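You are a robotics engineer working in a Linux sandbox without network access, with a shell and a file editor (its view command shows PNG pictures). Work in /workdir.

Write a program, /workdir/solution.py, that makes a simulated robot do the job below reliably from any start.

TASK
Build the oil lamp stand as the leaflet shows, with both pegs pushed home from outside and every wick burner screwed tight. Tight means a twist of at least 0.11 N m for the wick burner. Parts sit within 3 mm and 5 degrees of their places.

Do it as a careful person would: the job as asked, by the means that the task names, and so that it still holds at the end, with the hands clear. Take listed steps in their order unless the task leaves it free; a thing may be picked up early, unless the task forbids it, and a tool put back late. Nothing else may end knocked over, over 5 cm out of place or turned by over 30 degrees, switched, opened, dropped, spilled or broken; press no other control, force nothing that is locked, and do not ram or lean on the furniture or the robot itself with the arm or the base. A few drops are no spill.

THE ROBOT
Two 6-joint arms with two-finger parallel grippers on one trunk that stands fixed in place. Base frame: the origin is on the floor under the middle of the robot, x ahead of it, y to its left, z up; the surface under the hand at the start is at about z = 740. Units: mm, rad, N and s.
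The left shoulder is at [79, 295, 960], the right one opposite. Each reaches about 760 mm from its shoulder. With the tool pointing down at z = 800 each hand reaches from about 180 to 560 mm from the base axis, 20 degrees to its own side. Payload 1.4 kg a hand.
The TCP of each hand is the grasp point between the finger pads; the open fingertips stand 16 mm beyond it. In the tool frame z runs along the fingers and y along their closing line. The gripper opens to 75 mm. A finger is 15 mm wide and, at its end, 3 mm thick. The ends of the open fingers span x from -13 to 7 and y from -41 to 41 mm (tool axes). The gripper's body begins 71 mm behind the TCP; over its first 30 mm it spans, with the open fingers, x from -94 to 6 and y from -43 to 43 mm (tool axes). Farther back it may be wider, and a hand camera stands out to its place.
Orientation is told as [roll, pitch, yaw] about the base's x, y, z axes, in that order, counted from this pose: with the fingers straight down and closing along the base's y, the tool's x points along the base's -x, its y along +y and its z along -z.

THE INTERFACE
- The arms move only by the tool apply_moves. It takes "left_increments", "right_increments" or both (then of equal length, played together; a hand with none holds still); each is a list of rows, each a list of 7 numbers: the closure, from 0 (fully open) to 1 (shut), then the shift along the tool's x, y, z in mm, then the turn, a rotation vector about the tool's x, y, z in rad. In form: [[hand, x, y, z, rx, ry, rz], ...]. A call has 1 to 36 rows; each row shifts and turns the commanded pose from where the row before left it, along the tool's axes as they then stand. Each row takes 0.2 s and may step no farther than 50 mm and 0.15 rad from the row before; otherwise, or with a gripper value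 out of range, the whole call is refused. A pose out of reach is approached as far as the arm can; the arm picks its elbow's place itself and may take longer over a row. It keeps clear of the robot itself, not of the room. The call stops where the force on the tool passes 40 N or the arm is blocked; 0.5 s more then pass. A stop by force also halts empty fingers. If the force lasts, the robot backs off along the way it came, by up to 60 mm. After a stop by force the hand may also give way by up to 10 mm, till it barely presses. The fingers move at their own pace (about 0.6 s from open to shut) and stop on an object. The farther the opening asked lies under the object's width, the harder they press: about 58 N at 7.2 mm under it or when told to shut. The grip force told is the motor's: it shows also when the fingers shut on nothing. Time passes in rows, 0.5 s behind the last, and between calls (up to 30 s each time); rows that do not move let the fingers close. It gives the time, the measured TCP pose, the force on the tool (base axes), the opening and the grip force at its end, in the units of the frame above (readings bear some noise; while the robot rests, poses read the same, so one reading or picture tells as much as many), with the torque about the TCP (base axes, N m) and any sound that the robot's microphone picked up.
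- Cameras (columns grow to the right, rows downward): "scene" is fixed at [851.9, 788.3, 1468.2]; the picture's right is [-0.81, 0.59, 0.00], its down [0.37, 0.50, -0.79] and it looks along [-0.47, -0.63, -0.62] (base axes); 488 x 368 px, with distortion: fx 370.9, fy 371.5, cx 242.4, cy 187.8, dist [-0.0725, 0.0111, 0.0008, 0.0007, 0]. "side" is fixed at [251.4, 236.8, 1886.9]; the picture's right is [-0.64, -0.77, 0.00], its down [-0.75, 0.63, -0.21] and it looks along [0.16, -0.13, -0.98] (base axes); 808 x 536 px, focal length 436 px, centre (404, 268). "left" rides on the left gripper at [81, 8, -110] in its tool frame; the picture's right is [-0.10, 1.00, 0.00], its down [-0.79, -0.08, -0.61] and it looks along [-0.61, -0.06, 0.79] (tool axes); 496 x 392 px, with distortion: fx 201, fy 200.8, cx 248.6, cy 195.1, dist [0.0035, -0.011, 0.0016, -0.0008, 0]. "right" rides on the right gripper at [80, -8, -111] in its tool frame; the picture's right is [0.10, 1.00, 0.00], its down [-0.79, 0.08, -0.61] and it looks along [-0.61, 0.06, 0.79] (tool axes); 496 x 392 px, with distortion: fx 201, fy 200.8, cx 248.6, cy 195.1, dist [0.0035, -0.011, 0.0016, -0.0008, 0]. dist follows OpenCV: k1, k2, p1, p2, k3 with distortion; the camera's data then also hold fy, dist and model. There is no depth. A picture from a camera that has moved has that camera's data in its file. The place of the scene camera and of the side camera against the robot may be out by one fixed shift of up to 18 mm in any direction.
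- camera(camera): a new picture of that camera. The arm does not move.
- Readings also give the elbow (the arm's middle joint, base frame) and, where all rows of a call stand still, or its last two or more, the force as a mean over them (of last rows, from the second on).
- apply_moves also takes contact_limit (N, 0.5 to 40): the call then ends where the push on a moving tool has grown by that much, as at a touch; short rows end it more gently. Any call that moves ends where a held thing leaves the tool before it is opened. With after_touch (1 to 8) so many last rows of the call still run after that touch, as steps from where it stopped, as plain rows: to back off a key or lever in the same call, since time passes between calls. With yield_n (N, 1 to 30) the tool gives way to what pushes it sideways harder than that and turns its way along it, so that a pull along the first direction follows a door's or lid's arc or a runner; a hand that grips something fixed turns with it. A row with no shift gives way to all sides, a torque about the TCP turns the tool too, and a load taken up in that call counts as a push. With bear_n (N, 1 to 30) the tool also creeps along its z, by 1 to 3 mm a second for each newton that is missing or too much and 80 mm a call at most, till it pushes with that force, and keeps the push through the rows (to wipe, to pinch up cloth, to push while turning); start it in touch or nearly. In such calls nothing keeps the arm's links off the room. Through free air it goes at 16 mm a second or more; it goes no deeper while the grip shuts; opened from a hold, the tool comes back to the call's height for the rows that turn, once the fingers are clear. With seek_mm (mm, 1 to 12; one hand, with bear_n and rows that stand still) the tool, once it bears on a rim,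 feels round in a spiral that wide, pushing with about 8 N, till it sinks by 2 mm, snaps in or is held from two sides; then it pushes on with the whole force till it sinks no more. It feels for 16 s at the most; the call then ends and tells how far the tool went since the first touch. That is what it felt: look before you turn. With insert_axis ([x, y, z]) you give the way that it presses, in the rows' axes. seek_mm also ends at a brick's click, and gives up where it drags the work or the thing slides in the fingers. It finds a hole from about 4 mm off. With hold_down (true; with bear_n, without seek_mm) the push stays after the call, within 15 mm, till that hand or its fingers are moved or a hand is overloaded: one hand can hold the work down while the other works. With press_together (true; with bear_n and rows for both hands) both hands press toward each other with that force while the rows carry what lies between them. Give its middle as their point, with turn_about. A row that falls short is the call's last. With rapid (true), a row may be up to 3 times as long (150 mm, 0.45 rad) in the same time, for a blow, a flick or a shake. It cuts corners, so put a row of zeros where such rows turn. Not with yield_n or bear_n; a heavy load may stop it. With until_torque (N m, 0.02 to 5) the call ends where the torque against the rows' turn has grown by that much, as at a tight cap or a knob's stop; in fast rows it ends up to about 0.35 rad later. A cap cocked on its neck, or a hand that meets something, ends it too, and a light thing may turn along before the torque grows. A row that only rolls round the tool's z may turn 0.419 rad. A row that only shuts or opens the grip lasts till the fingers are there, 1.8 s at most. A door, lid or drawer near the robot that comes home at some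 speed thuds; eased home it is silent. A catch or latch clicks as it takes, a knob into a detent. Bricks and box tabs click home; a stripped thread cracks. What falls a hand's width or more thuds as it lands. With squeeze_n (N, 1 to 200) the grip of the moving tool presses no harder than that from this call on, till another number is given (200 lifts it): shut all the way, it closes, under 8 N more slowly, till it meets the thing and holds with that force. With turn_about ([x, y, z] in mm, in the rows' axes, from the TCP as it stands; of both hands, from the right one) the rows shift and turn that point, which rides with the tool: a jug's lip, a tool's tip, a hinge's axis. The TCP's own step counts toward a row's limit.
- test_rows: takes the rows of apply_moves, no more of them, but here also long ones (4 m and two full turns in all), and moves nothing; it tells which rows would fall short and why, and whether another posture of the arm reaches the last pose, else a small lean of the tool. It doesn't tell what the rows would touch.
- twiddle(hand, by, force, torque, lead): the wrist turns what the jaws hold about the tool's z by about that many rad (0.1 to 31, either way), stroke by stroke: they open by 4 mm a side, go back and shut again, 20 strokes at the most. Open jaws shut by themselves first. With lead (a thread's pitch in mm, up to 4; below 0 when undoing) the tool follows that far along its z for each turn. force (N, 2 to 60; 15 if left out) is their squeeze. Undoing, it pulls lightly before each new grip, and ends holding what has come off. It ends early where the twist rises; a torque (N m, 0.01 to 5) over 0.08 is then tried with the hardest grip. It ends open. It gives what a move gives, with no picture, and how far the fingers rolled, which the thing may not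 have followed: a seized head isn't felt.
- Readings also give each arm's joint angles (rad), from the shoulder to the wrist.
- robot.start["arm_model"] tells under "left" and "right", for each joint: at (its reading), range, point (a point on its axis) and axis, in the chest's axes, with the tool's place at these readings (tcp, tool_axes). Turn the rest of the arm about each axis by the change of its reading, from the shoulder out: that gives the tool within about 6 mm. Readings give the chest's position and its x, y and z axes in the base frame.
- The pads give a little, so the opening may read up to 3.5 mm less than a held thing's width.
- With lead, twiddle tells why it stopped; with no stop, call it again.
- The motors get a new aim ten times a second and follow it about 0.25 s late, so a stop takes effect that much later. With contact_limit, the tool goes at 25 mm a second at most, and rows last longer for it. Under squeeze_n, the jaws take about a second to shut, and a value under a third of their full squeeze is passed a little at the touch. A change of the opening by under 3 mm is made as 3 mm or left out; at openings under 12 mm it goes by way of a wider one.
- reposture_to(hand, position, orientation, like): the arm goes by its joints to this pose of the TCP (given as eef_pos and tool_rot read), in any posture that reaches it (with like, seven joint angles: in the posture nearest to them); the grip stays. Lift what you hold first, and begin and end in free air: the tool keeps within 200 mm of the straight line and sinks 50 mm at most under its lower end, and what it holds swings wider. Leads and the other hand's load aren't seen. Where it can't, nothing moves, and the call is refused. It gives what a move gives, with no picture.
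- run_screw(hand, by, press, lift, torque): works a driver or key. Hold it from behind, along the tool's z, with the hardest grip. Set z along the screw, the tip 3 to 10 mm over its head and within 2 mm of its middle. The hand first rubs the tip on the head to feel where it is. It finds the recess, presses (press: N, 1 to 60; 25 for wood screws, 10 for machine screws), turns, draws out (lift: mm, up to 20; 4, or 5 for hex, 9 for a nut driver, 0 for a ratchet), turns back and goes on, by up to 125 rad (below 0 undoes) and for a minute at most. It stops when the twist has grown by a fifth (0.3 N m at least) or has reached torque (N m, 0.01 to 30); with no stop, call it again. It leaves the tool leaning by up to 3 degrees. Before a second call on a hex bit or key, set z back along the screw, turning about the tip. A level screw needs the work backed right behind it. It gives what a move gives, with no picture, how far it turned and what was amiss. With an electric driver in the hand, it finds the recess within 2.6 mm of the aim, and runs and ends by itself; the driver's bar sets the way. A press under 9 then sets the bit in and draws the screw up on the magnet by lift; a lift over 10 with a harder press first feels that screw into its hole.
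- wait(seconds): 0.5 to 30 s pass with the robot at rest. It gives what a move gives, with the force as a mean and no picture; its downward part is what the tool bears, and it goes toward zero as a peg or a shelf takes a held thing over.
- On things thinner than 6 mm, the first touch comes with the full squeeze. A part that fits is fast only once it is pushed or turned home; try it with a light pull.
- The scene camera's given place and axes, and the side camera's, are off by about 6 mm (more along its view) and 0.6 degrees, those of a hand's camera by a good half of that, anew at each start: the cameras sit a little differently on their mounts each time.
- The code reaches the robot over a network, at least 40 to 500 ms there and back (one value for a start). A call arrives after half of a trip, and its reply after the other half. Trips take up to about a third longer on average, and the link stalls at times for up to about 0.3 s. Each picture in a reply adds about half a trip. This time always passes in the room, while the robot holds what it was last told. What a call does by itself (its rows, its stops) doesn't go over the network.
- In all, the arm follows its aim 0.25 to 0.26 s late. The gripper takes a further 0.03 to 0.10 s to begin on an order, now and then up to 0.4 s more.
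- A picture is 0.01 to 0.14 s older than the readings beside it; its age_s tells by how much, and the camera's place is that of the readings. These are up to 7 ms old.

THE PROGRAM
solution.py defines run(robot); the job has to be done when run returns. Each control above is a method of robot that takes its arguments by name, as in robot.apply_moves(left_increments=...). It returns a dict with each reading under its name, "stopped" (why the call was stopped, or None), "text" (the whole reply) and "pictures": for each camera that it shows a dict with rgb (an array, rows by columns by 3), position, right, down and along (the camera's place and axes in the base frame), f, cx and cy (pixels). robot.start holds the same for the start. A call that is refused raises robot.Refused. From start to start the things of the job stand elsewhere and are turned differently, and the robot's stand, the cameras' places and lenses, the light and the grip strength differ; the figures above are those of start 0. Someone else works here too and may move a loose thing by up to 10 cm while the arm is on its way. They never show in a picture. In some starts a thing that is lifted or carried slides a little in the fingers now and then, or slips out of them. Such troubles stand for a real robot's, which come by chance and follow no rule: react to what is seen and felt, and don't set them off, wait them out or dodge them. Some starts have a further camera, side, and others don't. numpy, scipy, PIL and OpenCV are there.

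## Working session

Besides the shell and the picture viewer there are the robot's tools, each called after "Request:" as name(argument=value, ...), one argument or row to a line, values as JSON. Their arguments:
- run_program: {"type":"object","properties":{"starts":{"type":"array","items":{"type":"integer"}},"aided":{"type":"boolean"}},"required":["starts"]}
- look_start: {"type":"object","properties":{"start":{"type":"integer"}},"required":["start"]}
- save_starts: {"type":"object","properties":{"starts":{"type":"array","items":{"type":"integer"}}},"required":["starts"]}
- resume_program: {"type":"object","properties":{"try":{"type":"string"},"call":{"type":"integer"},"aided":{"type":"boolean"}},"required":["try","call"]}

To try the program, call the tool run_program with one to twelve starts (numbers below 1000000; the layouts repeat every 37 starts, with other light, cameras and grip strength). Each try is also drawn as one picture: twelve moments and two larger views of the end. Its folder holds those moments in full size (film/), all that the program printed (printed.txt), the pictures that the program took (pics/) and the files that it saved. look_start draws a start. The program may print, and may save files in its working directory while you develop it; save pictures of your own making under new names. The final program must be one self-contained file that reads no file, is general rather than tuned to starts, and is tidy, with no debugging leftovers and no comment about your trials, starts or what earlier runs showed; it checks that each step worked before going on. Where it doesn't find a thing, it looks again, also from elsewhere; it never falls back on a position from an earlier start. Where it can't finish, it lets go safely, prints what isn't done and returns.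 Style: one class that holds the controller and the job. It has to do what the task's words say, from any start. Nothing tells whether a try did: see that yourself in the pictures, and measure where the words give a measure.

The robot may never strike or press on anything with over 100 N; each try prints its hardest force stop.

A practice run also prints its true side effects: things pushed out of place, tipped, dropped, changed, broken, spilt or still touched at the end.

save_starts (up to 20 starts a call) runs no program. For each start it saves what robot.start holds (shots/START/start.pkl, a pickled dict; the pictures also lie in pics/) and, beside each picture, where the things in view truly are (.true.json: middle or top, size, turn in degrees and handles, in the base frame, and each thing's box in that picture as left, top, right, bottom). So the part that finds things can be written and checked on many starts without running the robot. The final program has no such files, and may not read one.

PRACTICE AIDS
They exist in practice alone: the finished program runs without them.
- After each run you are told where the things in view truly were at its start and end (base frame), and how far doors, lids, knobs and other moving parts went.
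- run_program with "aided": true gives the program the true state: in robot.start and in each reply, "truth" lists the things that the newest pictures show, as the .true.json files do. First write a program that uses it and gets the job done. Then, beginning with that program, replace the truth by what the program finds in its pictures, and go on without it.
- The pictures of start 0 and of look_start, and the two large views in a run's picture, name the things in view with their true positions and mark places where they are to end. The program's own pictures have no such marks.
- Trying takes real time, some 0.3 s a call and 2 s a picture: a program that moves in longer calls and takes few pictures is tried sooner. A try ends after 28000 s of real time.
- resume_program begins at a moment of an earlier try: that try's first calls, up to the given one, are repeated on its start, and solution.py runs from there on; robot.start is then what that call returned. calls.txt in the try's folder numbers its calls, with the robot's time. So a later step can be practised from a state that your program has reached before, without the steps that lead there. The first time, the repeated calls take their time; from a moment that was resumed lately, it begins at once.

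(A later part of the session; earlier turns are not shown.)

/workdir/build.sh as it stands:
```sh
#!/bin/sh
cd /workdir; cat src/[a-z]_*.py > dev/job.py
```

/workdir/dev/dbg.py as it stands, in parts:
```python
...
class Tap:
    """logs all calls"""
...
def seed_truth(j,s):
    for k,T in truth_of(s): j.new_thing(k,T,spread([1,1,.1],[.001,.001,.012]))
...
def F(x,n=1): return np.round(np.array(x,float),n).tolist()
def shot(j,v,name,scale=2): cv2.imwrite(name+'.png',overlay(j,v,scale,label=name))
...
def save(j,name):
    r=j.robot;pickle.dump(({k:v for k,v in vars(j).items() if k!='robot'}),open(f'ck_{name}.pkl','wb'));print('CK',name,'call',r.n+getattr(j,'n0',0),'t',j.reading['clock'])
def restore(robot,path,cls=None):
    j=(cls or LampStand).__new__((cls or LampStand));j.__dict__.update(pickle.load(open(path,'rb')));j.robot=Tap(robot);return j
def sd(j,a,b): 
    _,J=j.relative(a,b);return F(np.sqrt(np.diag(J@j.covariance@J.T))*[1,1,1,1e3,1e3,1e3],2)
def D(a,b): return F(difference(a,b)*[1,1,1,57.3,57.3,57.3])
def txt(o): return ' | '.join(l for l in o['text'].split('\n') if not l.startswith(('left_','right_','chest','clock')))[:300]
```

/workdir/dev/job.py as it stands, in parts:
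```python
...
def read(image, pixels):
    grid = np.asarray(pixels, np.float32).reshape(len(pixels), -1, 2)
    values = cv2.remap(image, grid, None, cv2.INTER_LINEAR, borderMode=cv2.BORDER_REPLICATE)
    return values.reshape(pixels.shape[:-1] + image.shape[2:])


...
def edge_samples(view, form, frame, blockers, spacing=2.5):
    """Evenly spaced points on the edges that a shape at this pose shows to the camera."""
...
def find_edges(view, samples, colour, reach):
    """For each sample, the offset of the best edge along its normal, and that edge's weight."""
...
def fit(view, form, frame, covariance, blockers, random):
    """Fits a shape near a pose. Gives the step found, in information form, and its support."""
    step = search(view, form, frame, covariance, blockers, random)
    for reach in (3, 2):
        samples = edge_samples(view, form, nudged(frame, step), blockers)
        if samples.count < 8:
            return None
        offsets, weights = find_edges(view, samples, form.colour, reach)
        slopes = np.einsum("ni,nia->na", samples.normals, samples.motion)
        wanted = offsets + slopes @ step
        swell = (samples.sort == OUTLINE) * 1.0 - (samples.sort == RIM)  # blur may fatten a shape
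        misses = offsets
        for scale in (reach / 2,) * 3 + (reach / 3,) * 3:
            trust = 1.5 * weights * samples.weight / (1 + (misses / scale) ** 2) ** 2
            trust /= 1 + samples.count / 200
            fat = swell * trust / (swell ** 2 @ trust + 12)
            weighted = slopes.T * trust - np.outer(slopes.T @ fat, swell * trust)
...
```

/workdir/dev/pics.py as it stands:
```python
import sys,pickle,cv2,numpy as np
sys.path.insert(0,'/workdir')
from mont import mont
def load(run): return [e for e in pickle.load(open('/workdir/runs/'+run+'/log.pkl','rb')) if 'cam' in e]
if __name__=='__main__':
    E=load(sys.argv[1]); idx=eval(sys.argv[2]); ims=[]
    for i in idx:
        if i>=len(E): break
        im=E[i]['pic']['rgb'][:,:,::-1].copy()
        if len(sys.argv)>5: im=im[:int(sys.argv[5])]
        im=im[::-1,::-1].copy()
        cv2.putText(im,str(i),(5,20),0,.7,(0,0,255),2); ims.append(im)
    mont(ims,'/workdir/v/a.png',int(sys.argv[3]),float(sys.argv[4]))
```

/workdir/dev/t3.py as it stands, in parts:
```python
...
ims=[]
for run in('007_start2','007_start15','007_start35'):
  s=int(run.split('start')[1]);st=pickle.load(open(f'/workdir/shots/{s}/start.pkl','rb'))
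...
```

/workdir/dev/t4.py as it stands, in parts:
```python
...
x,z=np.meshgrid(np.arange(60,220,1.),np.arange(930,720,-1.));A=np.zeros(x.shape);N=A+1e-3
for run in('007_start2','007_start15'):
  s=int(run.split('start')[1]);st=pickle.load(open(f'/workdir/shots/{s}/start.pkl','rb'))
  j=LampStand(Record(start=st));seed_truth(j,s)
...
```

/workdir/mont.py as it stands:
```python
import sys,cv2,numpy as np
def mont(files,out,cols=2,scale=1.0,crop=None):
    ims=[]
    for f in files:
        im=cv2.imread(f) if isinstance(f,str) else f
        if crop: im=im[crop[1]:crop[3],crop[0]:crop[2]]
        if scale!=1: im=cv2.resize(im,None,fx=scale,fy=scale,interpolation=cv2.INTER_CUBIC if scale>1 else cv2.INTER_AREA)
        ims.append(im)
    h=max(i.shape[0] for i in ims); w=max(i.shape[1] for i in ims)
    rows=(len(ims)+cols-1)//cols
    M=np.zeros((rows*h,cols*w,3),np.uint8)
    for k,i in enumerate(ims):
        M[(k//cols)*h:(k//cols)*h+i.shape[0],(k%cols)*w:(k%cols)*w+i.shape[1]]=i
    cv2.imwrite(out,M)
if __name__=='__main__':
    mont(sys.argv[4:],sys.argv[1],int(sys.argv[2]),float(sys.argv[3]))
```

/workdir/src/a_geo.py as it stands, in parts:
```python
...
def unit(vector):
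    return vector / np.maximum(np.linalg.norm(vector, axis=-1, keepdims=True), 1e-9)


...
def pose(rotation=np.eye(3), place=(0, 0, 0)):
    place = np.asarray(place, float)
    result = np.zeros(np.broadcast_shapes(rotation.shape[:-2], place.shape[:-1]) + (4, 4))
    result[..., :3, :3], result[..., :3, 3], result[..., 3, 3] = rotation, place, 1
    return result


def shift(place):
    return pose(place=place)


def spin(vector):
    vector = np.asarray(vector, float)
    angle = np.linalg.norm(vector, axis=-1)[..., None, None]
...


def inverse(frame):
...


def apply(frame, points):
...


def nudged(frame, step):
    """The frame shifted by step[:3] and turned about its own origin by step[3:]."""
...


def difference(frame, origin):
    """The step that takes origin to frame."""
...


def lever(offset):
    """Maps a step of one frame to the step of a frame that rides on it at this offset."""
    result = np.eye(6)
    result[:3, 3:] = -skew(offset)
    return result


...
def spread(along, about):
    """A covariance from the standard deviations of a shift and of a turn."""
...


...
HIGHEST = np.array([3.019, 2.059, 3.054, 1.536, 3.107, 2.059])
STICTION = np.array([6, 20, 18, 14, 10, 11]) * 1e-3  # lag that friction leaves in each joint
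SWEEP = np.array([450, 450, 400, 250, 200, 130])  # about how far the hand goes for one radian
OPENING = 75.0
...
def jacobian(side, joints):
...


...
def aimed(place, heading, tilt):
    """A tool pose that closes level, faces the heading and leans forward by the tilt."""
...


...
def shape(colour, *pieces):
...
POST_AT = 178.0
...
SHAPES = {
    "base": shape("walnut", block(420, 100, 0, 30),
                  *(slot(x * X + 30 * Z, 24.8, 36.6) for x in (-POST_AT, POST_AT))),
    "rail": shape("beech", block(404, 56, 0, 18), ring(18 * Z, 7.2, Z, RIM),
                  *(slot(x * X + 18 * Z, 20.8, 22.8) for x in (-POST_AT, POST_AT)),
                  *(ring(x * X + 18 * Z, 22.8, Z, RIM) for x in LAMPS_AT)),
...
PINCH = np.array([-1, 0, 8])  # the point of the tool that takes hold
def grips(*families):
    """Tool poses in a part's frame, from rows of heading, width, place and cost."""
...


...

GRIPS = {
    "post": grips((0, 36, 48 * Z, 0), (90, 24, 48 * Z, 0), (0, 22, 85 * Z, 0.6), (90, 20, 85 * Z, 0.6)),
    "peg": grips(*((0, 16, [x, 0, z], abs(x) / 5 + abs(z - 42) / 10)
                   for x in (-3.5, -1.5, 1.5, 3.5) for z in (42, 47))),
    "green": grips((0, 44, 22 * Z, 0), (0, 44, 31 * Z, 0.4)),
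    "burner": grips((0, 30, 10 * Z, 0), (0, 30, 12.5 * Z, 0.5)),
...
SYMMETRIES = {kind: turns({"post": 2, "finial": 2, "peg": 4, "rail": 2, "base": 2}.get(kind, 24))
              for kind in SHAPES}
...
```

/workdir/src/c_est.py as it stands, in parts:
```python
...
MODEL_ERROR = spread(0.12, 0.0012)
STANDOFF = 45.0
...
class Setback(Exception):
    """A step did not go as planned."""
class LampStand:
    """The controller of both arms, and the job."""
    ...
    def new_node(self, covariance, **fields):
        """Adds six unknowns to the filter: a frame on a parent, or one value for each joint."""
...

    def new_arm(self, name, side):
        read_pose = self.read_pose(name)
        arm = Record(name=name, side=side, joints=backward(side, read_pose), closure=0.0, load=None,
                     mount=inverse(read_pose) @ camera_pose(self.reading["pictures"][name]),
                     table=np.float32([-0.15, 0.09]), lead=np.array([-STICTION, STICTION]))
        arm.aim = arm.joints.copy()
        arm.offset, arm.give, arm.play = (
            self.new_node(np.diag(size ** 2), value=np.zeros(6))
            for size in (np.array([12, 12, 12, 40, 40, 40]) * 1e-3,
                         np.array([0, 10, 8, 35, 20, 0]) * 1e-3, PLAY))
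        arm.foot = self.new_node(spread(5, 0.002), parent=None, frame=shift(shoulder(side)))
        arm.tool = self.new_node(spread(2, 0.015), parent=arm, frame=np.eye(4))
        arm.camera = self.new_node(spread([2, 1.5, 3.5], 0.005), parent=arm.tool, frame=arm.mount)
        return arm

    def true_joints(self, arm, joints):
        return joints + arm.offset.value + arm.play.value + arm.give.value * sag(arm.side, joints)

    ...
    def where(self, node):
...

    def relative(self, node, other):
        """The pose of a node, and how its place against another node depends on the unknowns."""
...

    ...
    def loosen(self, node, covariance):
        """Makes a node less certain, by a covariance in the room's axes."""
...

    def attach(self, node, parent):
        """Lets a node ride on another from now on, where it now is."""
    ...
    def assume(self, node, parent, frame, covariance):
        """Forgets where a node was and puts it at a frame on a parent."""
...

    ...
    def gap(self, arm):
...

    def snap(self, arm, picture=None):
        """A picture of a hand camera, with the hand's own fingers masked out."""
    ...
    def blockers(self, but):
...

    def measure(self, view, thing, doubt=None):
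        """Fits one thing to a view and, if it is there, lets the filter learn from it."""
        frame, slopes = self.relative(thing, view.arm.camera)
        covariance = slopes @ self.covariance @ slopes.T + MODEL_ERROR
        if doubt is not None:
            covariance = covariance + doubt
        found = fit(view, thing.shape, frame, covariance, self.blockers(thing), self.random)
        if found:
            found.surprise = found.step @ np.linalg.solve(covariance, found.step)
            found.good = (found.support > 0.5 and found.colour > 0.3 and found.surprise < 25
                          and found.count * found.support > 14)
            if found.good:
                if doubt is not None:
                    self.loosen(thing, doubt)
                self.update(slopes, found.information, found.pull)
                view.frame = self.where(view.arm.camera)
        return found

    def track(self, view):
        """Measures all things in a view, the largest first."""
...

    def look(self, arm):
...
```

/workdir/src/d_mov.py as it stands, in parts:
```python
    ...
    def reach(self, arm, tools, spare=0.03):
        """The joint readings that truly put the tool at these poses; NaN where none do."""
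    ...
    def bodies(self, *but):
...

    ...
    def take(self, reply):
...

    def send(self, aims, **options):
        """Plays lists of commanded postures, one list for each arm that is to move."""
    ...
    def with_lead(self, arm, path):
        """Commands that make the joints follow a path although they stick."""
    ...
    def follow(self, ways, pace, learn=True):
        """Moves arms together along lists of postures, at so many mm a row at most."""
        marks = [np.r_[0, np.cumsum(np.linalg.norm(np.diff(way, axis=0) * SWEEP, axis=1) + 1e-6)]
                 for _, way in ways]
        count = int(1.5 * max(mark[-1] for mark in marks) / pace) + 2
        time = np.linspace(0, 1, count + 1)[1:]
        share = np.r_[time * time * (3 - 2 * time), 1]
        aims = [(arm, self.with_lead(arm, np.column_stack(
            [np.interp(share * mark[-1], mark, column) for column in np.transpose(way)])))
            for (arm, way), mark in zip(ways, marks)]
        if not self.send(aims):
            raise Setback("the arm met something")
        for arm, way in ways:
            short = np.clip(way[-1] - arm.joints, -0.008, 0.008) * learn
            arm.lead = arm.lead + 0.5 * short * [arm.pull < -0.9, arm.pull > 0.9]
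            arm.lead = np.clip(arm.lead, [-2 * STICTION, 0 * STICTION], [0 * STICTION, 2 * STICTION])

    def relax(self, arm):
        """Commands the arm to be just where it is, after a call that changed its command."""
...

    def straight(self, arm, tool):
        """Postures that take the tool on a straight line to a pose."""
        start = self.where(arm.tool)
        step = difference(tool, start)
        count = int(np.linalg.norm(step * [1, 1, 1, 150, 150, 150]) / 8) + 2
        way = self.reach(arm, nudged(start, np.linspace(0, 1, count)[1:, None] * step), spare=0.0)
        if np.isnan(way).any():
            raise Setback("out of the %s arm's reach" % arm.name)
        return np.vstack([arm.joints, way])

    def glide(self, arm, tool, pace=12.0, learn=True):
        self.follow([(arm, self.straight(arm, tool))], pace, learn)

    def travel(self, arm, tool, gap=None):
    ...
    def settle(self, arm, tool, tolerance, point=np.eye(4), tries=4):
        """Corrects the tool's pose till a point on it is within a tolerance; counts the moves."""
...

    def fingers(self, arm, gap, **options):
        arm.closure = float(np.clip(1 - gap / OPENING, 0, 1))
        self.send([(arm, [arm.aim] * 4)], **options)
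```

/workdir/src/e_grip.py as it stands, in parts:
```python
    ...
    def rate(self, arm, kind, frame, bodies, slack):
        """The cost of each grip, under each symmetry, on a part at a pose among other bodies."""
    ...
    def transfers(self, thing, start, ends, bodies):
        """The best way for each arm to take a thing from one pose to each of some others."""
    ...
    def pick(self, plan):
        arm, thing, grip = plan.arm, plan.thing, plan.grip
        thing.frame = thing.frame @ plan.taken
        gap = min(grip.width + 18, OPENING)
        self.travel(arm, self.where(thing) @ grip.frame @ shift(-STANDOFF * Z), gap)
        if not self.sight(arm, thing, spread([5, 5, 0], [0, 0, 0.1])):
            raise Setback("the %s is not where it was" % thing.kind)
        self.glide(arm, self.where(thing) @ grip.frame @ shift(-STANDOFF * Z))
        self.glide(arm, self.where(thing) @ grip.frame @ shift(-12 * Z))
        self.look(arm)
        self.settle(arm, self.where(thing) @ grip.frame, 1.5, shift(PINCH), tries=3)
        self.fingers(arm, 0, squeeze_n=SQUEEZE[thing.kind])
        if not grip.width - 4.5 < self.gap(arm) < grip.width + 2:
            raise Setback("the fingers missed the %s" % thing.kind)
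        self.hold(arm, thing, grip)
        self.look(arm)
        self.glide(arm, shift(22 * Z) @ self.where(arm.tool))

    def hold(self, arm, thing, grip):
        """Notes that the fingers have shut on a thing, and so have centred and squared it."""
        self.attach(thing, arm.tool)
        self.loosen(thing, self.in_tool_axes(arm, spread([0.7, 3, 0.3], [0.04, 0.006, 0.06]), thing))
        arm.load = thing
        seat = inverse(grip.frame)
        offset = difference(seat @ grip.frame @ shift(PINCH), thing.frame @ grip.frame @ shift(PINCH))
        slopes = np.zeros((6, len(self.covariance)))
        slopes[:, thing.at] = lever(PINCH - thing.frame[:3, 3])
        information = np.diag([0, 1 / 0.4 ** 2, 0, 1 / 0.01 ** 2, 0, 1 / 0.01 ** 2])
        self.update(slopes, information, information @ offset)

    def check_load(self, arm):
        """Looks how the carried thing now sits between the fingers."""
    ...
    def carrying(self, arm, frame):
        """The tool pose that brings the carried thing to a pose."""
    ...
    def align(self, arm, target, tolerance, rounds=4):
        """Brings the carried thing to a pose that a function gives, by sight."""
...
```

View /workdir/v/a.png

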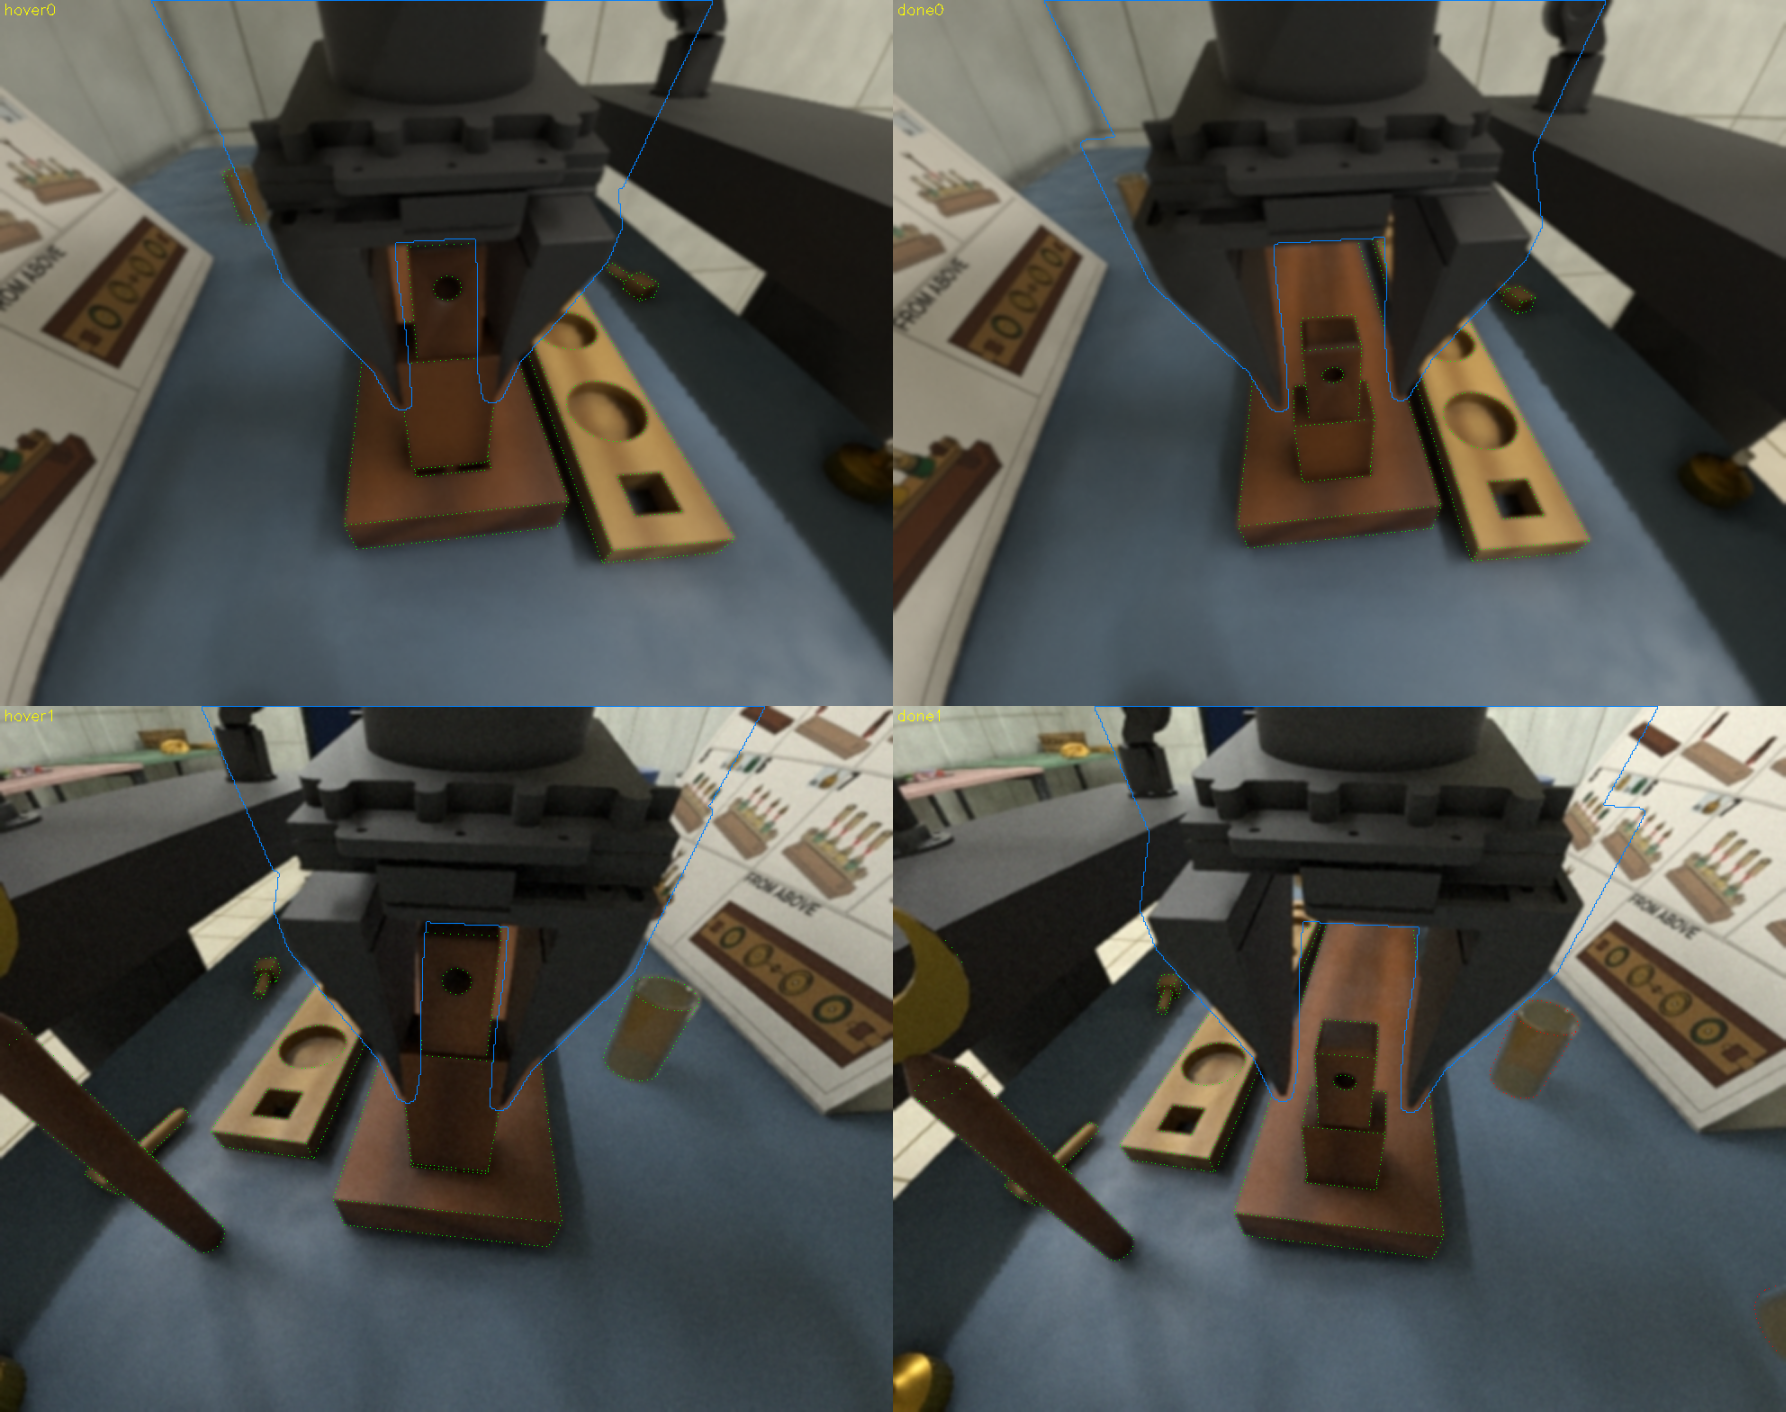

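```bash
cd /workdir; python - <<'E'
s=open('src/c_est.py').read()
s=s.replace('''        return arm

''','''        arm.image = self.new_node(spread(0, 0), parent=None, frame=np.eye(4))  # of what it holds
        return arm

''',1)
s=s.replace('''        frame, slopes = self.relative(thing, view.arm.camera)
        covariance = slopes @ self.covariance @ slopes.T + MODEL_ERROR
        if doubt''','''        frame, slopes = self.relative(view.arm.image if thing is view.arm.load else thing, view.arm.camera)
        covariance = slopes @ self.covariance @ slopes.T + MODEL_ERROR
        if doubt''')
open('src/c_est.py','w').write(s)
s=open('src/a_geo.py').read()
s=s.replace('''GRIPS = {
''','''GRIPS = {
    "rail": grips(*((heading, 56, [-x, 0, 11], heading / 90 + (145 - x) / 50)
                    for heading in (0, 180) for x in (145, 120, 95))),
''')
s=s.replace("STICTION =","STIFFNESS = np.array([80, 80, 80, 10, 10, 10]) * 1e3  # N mm for one radian\nSTICTION =")
open('src/a_geo.py','w').write(s)
s=open('src/d_mov.py').read()
a=s.index("        marks = [np.r_[0");b=s.index("        if not self.send(aims)")
s=s[:a]+'''        lengths = np.max([np.linalg.norm(np.diff(way, axis=0) * SWEEP, axis=1) for _, way in ways], 0)
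        marks = np.r_[0, np.cumsum(lengths + 1e-6)]
        time = np.linspace(0, 1, int(1.5 * marks[-1] / pace) + 3)[1:]
        share = np.r_[time * time * (3 - 2 * time), 1]
        aims = [(arm, self.with_lead(arm, np.column_stack(
            [np.interp(share * marks[-1], marks, column) for column in np.transpose(way)])))
            for arm, way in ways]
'''+s[b:]
s=s.replace('''    def straight(self, arm, tool):
        """Postures that take the tool on a straight line to a pose."""
        start = self.where(arm.tool)
        step = difference(tool, start)
        count = int(np.linalg.norm(step * [1, 1, 1, 150, 150, 150]) / 8) + 2
        way = self.reach(arm, nudged(start, np.linspace(0, 1, count)[1:, None] * step), spare=0.0)
''','''    def through(self, arm, tools):
        """The present posture, and those that take the tool on through these poses."""
        way = self.reach(arm, tools, spare=0.0)
''').replace("self.straight(arm, tool))]","self.through(arm, between(self.where(arm.tool), tool)))]")
s=s.replace('''    def fingers(self, arm, gap, **options):
        arm.closure = float(np.clip(1 - gap / OPENING, 0, 1))
        self.send([(arm, [arm.aim] * 4)], **options)
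''','''    def fingers(self, arms, gap, **options):
        for arm in arms:
            arm.closure = float(np.clip(1 - gap / OPENING, 0, 1))
        self.send([(arm, [arm.aim] * 4) for arm in arms], **options)

    def loaded(self, arm, joints, wrench):
        """The command that makes the arm, in a posture, bear on something with a force and torque."""
        torques = wrench @ jacobian(arm.side, self.true_joints(arm, joints))
        bend = torques / STIFFNESS
        return joints + arm.lead.mean(0) + bend + np.clip(bend / 0.01, -1, 1) * STICTION

    def press(self, pushes):
        """Pushes with (arm, force, point) for a moment, and eases off again."""
        aims = []
        for arm, force, point in pushes:
            wrench = np.r_[force, np.cross(point - self.where(arm.tool)[:3, 3], force)]
            aims.append((arm, [self.loaded(arm, arm.joints, share * wrench)
                               for share in (0.2, 0.4, 0.6, 0.8, 1, 1)]))
        self.send(aims)
        self.send([(arm, np.linspace(arm.aim, arm.joints + arm.lead.mean(0), 4)[1:])
                   for arm, _, _ in pushes])
''')
open('src/d_mov.py','w').write(s)
s=open('src/a_geo.py').read()
s=s.replace('''def lever(''','''def between(start, end):
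    """Poses on the straight way from one pose to another, without the first."""
    step = difference(end, start)
    count = int(np.linalg.norm(step * [1, 1, 1, 200, 200, 200]) / 8) + 2
    return nudged(start, np.linspace(0, 1, count)[1:, None] * step)


def lever(''')
open('src/a_geo.py','w').write(s)
s=open('src/e_grip.py').read()
s=s.replace("self.fingers(arm, 0,","self.fingers([arm], 0,")
s=s.replace('''        arm.load = thing
        seat = inverse(grip.frame)
        offset = difference(seat @ grip.frame @ shift(PINCH), thing.frame @ grip.frame @ shift(PINCH))
''','''        arm.load = thing
        sight = unit(self.where(thing)[:3, 3] - self.where(arm.camera)[:3, 3])
        bias = spread(0.15, 0.006)
        bias[:3, :3] += 2.0 ** 2 * np.outer(sight, sight)
        self.assume(arm.image, thing, np.eye(4), bias)
        offset = difference(shift(PINCH), thing.frame @ grip.frame @ shift(PINCH))
''')
s+='''    def release(self, arm, parent, doubt):
        """Lets go of the carried thing and draws the hand back."""
        thing, arm.load = arm.load, None
        self.attach(thing, parent)
        self.loosen(thing, doubt)
        self.fingers([arm], self.gap(arm) + 11)
        self.glide(arm, self.where(arm.tool) @ shift(-STANDOFF * Z))

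    # ------------------------------------------------------------ the rail, in both hands

    def rail_grips(self, rail, seat):
        """For each arm, the best grip on its own end of the rail."""
        chosen = []
        for arm in self.arms:
            end = int(self.where(rail)[1, 0] * arm.side > 0)
            costs = sum(self.rate(arm, "rail", frame, self.bodies(rail), 8)[:, end]
                        for frame in (self.where(rail), seat))
            if np.isinf(costs.min()):
                raise Setback("the %s hand cannot take the rail" % arm.name)
            chosen.append(SYMMETRIES["rail"][end] @ GRIPS["rail"][costs.argmin()].frame)
        return chosen

    def pinches(self):
        return np.array([apply(self.where(arm.tool), PINCH[None])[0] for arm in self.arms])

    def move_rail(self, rail, frames, pace=12.0):
        """Takes the rail through some poses with both hands, and notes where it got to."""
        start, before = self.where(rail), self.pinches()
        self.follow([(arm, self.through(arm, frames @ inverse(start) @ self.where(arm.tool)))
                     for arm in self.arms], pace, learn=False)
        self.follow_hands(rail, before)

    def follow_hands(self, rail, before):
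        after = self.pinches()
        turn = np.cross(unit(before[0] - before[1]), unit(after[0] - after[1]))
        rail.frame = shift(after.mean(0)) @ spin(turn) @ shift(-before.mean(0)) @ rail.frame
        size = min(0.3 + np.abs(after - before).max() / 30, 2.5)
        self.loosen(rail, spread(size, np.array([1, 4, 1]) * size / 200))

    def see_rail(self, rail):
        if min(self.gap(arm) for arm in self.arms) < 45:
            raise Setback("the rail slipped out")
        if not all([self.sight(arm, rail, spread(4, 0.04)) for arm in self.arms]):
            raise Setback("the rail is not seen in the hands")

'''
open('src/e_grip.py','w').write(s)
s=open('dev/dbg.py').read()
s=s.replace("j.robot=Tap(robot);return j","""j.robot=Tap(robot)
    for a in j.arms:
        if not hasattr(a,'image'): a.image=j.new_node(spread(0,0),parent=None,frame=np.eye(4))
    for t in j.things: t.shape=SHAPES[t.kind]
    return j""")
s+='''
def kinds(j,k): return [t for t in j.things if t.kind==k]
def park(j,a): j.travel(a,aimed([280,420*a.side,1000],.2*a.side,.25))
def tap_insert(j,a,seat,depth,name,tries=4,seek=True):
    th=a.load;at=lambda h:seat()@shift(h*Z);rel=lambda:F((inverse(seat())@j.where(th))[:3,3])+D(j.where(th),seat())[3:]
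    j.travel(a,j.carrying(a,at(depth+20)));j.check_load(a)
    for k in range(tries):
        j.align(a,lambda:at(depth+2.5),.5);r0=rel()
        if k==0: shot(j,j.look(a),name+'_h')
        j.glide(a,j.carrying(a,at(depth-4)),5,learn=False);print(name,'tap',r0,rel())
        if rel()[2]<depth-2.2: return rel
        if k<tries-1: j.glide(a,j.carrying(a,at(depth+2.5)))
    if seek:
        o=j.take(j.robot.apply_moves(**{a.name+'_increments':[[1,0,0,0,0,0,0]]*3},bear_n=10,seek_mm=3,insert_axis=(-seat()[:3,2]@j.where(a.tool)[:3,:3]).tolist()));print(txt(o)[50:],rel());j.relax(a)
    return rel
'''
open('dev/dbg.py','w').write(s)
E
./build.sh
cat > solution.py <<'E'
import sys;sys.path.insert(0,'/workdir/dev')
from dbg import *
def run(robot):
    j=restore(robot,'/workdir/runs/010_start27/ck_posts.pkl');j.n0=96;base,rail=j.things[:2];posts=kinds(j,'post')
    for p in posts: j.assume(p,base,shift([POST_AT*np.sign(p.frame[0,3]),0,8]),spread(.25,.004))
    seat=lambda h=0:j.where(base)@shift((78+h)*Z)
    G=j.rail_grips(rail,seat());print([F(g[:3,2:].T,2) for g in G])
    for a,g in zip(j.arms,G):
        j.travel(a,j.where(rail)@g@shift(-STANDOFF*Z),75);j.look(a);j.glide(a,j.where(rail)@g@shift(-12*Z));j.look(a);j.settle(a,j.where(rail)@g,1.2,shift(PINCH),3)
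    j.fingers(j.arms,0,squeeze_n=45);j.loosen(rail,spread([1,1,0],[0,0,.005]));j.see_rail(rail);print([j.gap(a) for a in j.arms])
    S=j.where(rail);up=shift((seat(62)[2,3]-S[2,3])*Z)@S
    j.move_rail(rail,between(S,shift(20*Z)@S));j.see_rail(rail);print('lift',D(j.where(rail),shift(20*Z)@S))
    j.move_rail(rail,np.concatenate([between(j.where(rail),up),between(up,seat(62))]),20);j.see_rail(rail);print('over',D(j.where(rail),seat(62)))
    ends=lambda:F(apply(inverse(seat())@j.where(rail),np.array([[-178.,0,0],[178,0,0]]))-[[-178.,0,0],[178,0,0]])
    for k in range(5):
        for i in range(5):
            j.move_rail(rail,between(j.where(rail),seat(45)));j.see_rail(rail);e=np.array(ends());print(' al',e.tolist())
            if np.abs(e[:,:2]).max()<.7: break
        if k==0:
            for a in j.arms: shot(j,j.look(a),'rail'+a.name)
        j.move_rail(rail,between(j.where(rail),seat(36)),5);j.see_rail(rail);e=np.array(ends());print('tap',e.tolist())
        if e[:,2].max()<39: break
    else: return
    for h in(20,5,-3): j.move_rail(rail,between(j.where(rail),seat(h)),8);j.see_rail(rail);print(h,ends(),[F(j.reading[a.name+'_force']) for a in j.arms])
    j.fingers(j.arms,72);j.attach(rail,base);j.loosen(rail,spread(1,.003))
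    for a in j.arms: j.glide(a,j.where(a.tool)@shift(-50*Z));j.look(a)
    print('rail',ends())
    for a in j.arms: park(j,a)
    save(j,'rail')
    for n,peg in enumerate(kinds(j,'peg')):
        post=sorted(posts,key=lambda p:-j.where(p)[1,3])[n];sg=np.sign(post.frame[0,3])
        seat=lambda:j.where(post)@shift([-20*sg,0,98])@spin(sg*np.pi/2*Y)
        P=j.transfers(peg,j.where(peg),[seat()],j.bodies(peg))
        if not P: print('no plan');continue
        p=P[0];a=p.arm;print(a.name,p.cost,F(j.where(peg)@p.taken@p.grip.frame,2)[2]);j.pick(p);print('gap',j.gap(a),D(peg.frame,inverse(p.grip.frame)))
        st=lambda:seat()@p.left;rel=tap_insert(j,a,st,30,f'peg{n}');save(j,f'peg{n}')
        for h in(15,5,-3): j.glide(a,j.carrying(a,st()@shift(h*Z)),6,learn=False);j.check_load(a);print(h,rel(),F(j.reading[a.name+'_force']))
        for f in(6,12,20): j.press([(a,-f*st()[:3,2],j.where(peg)[:3,3])]);j.loosen(base,spread([1,1,0],[0,0,.003]));j.check_load(a);print('press',f,rel(),F(j.where(base)[:3,3]),txt(j.reading)[50:])
        j.release(a,post,spread(1,.02));shot(j,j.look(a),f'peg{n}_d');park(j,a)
    save(j,'pegs')
E
```

```text
(no output)
```

Request:
resume_program(
  try="010_start27",
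  call=96,
)

```text
start 27: the program crashed; ended at 306 s after 87 calls; force stops 0; side effects: none; picture: runs/011_start27/film.png
truly, at the start (base frame, mm): lamp stand base middle [401.0, -47.0, 755.0], turned -90.0 degrees; lamp rail middle [300.0, -20.0, 749.0], turned -92.0 degrees; stand post middle [316.0, 224.0, 796.0], turned -20.0 degrees; locking peg middle [212.0, -50.0, 748.0], turned -75.0 degrees; stand post middle [397.0, -314.0, 796.0], turned 55.0 degrees; locking peg middle [229.0, -229.0, 748.0], turned -103.0 degrees; green oil lamp middle [525.0, 415.0, 766.0], turned 46.0 degrees; glass chimney middle [283.0, 304.0, 771.0], turned -35.0 degrees; yellow oil lamp middle [458.0, 250.0, 766.0], turned 118.0 degrees; glass chimney middle [378.0, 328.0, 771.0], turned 41.0 degrees; yellow oil lamp middle [346.0, -500.0, 766.0], turned 47.0 degrees; glass chimney middle [622.0, -275.0, 771.0], turned 49.0 degrees; green oil lamp middle [332.0, -379.0, 766.0], turned 2.0 degrees; glass chimney middle [524.0, -120.0, 771.0], turned -1.0 degrees; crescent finial middle [288.0, -270.0, 828.0], turned -131.0 degrees; wick burner middle [404.0, 445.0, 757.0], turned -91.0 degrees
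truly, at the end (base frame, mm): lamp stand base middle [401.0, -47.0, 755.0], turned -90.0 degrees; lamp rail middle [401.0, -48.0, 827.0], turned -90.0 degrees; stand post middle [400.0, 130.0, 804.0], turned -90.0 degrees; locking peg middle [212.0, -50.0, 748.0], turned -75.0 degrees; stand post middle [401.0, -226.0, 804.0], turned 90.0 degrees; locking peg middle [229.0, -229.0, 748.0], turned -103.0 degrees; green oil lamp middle [525.0, 415.0, 766.0], turned 46.0 degrees; glass chimney middle [283.0, 304.0, 771.0], turned -35.0 degrees; yellow oil lamp middle [458.0, 250.0, 766.0], turned 118.0 degrees; glass chimney middle [378.0, 328.0, 771.0], turned 41.0 degrees; yellow oil lamp middle [346.0, -500.0, 766.0], turned 47.0 degrees; glass chimney middle [622.0, -275.0, 771.0], turned 49.0 degrees; green oil lamp middle [332.0, -379.0, 766.0], turned 2.0 degrees; glass chimney middle [524.0, -120.0, 771.0], turned -1.0 degrees; crescent finial middle [288.0, -270.0, 828.0], turned -131.0 degrees; wick burner middle [404.0, 445.0, 757.0], turned -91.0 degrees
[[[0.17, 0.0, -0.98], [-147.37, 0.0, 18.7]], [[0.34, -0.0, -0.94], [143.2, -0.0, 18.86]]]
[55.7, 56.0]
lift [2.0, -1.8, 0.1, -0.3, -0.1, 0.0]
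over [1.6, -3.9, -0.9, -0.4, -0.1, 0.3]
 al [[1.5, 1.8, 43.5], [1.5, 3.0, 44.4]]
 al [[2.0, 1.6, 44.5], [2.0, 1.3, 45.1]]
 al [[1.4, 1.9, 44.5], [1.4, 1.6, 43.8]]
 al [[1.9, 1.0, 43.6], [1.9, 1.0, 45.0]]
 al [[1.5, 1.4, 43.5], [1.5, 1.1, 45.3]]
tap [[1.5, 0.7, 40.5], [1.5, 2.3, 40.2]]
 al [[2.0, 1.3, 42.1], [2.0, 0.9, 44.4]]
 al [[2.4, 0.5, 43.0], [2.4, 0.2, 45.0]]
 al [[2.2, 1.2, 43.1], [2.2, -0.0, 44.4]]
 al [[2.1, 1.0, 43.4], [2.1, 0.6, 45.0]]
 al [[2.0, 0.9, 43.5], [2.0, 0.8, 45.5]]
tap [[0.7, 1.1, 38.6], [0.7, 0.9, 37.2]]
20 [[1.2, 2.5, 18.8], [1.2, 1.2, 18.0]] [[0.9, 0.3, 0.8], [-0.7, 1.2, 1.4]]
5 [[1.8, -0.1, 5.1], [1.8, 2.3, 5.7]] [[0.8, 0.2, 1.3], [-1.6, -0.6, 0.1]]
-3 [[0.3, 1.4, -0.0], [0.3, 1.1, -0.4]] [[2.4, -1.2, 5.5], [-1.5, 1.0, 3.6]]
rail [[0.2, 0.8, 1.4], [0.2, 0.9, 1.4]]
CK rail call 173 t 282.6
left 4.9780550060473026 [0.17, -0.0, -0.98, 757.55]
Traceback (most recent call last):
  File "solution.py", line 35, in run
    p=P[0];a=p.arm;print(a.name,p.cost,F(j.where(peg)@p.taken@p.grip.frame,2)[2]);j.pick(p);print('gap',j.gap(a),D(peg.frame,inverse(p.grip.frame)))
                                                                                  ~~~~~~^^^
  File "/workdir/dev/job.py", line 1096, in pick
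    raise Setback("the fingers missed the %s" % thing.kind)
job.Setback: the fingers missed the peg
```

```bash
cd /workdir; ls runs/011_start27/pics | grep png | tail -3; cat > dev/t5.py <<'E'
from dbg import *
from pics import load
for run in('007_start2','007_start15','007_start35'):
  s=int(run.split('start')[1]);st=pickle.load(open(f'/workdir/shots/{s}/start.pkl','rb'))
  j=LampStand(Record(start=st));seed_truth(j,s);R={}
  for i,e in enumerate(load(run)):
    arm=j.arms[e['cam']=='right'];j.reading=e['o'];v=j.snap(arm,e['pic']);j.track(v)
    if i%39<3 or i%2: continue
    im0=v.image
    for g in(1,1.5,2.2):
      v.image=cv2.GaussianBlur((255*(e['pic']['rgb']/255)**g).astype(np.float32)*(1 if g==1 else g),(0,0),.6);Js=[];ds=[];ws=[]
      for t in j.things[:2]:
        S=edge_samples(v,t.shape,j.where(t),j.blockers(t))
        if S.count<30: continue
        d,w=find_edges(v,S,t.shape.colour,2);a,b=(np.log(read(im0,(S.pixels+k*S.normals)[:,None])[:,0].mean(1)+3) for k in(-2.5,2.5))
        sl=np.einsum('ni,nia->na',S.normals,S.motion)@lever(j.where(t)[:3,3]-v.frame[:3,3]);Js.append(np.c_[sl,a-b,S.sort==0,S.sort==1]);ds.append(d);ws.append(w*(S.weight==1))
      if len(Js)<2: continue
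      J,d,w=map(np.concatenate,(Js,ds,ws));r=d
      for it in range(5): W=w/(1+(r/.6)**2)**2;x=np.linalg.solve(J.T@(J*W[:,None])+1e-3*np.eye(9),J.T@(W*d));r=d-J@x
      R.setdefault((e['cam'],g),[]).append(np.r_[x[6:],np.median(np.abs(r[w>.2]))])
  for k,r in R.items(): print(run,k,np.median(r,0).round(3).tolist())
E
python dev/t5.py; f=$(ls runs/011_start27/pics/*left.png | tail -2); python mont.py v/a.png 2 1.6 $f
```

```text
202_right.png
209_left.png
212_left.png
007_start2 ('left', 1) [0.125, -0.039, -0.065, 0.069]
007_start2 ('left', 1.5) [0.011, -0.018, -0.038, 0.072]
007_start2 ('left', 2.2) [-0.115, -0.02, -0.001, 0.082]
007_start2 ('right', 1) [0.311, -0.047, -0.126, 0.088]
007_start2 ('right', 1.5) [0.128, -0.022, -0.086, 0.086]
007_start2 ('right', 2.2) [-0.058, -0.014, -0.046, 0.091]
007_start15 ('left', 1) [0.244, -0.048, -0.043, 0.1]
007_start15 ('left', 1.5) [0.075, -0.05, -0.013, 0.094]
007_start15 ('left', 2.2) [-0.134, -0.044, 0.014, 0.102]
007_start15 ('right', 1) [0.099, -0.055, -0.099, 0.068]
007_start15 ('right', 1.5) [0.026, -0.054, -0.064, 0.069]
007_start15 ('right', 2.2) [-0.055, -0.058, -0.031, 0.079]
007_start35 ('left', 1) [0.051, -0.052, -0.069, 0.064]
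007_start35 ('left', 1.5) [-0.004, -0.051, -0.053, 0.068]
007_start35 ('left', 2.2) [-0.085, -0.047, -0.037, 0.075]
007_start35 ('right', 1) [0.135, -0.024, -0.136, 0.065]
007_start35 ('right', 1.5) [0.051, -0.024, -0.114, 0.063]
007_start35 ('right', 2.2) [-0.051, -0.028, -0.093, 0.069]
```

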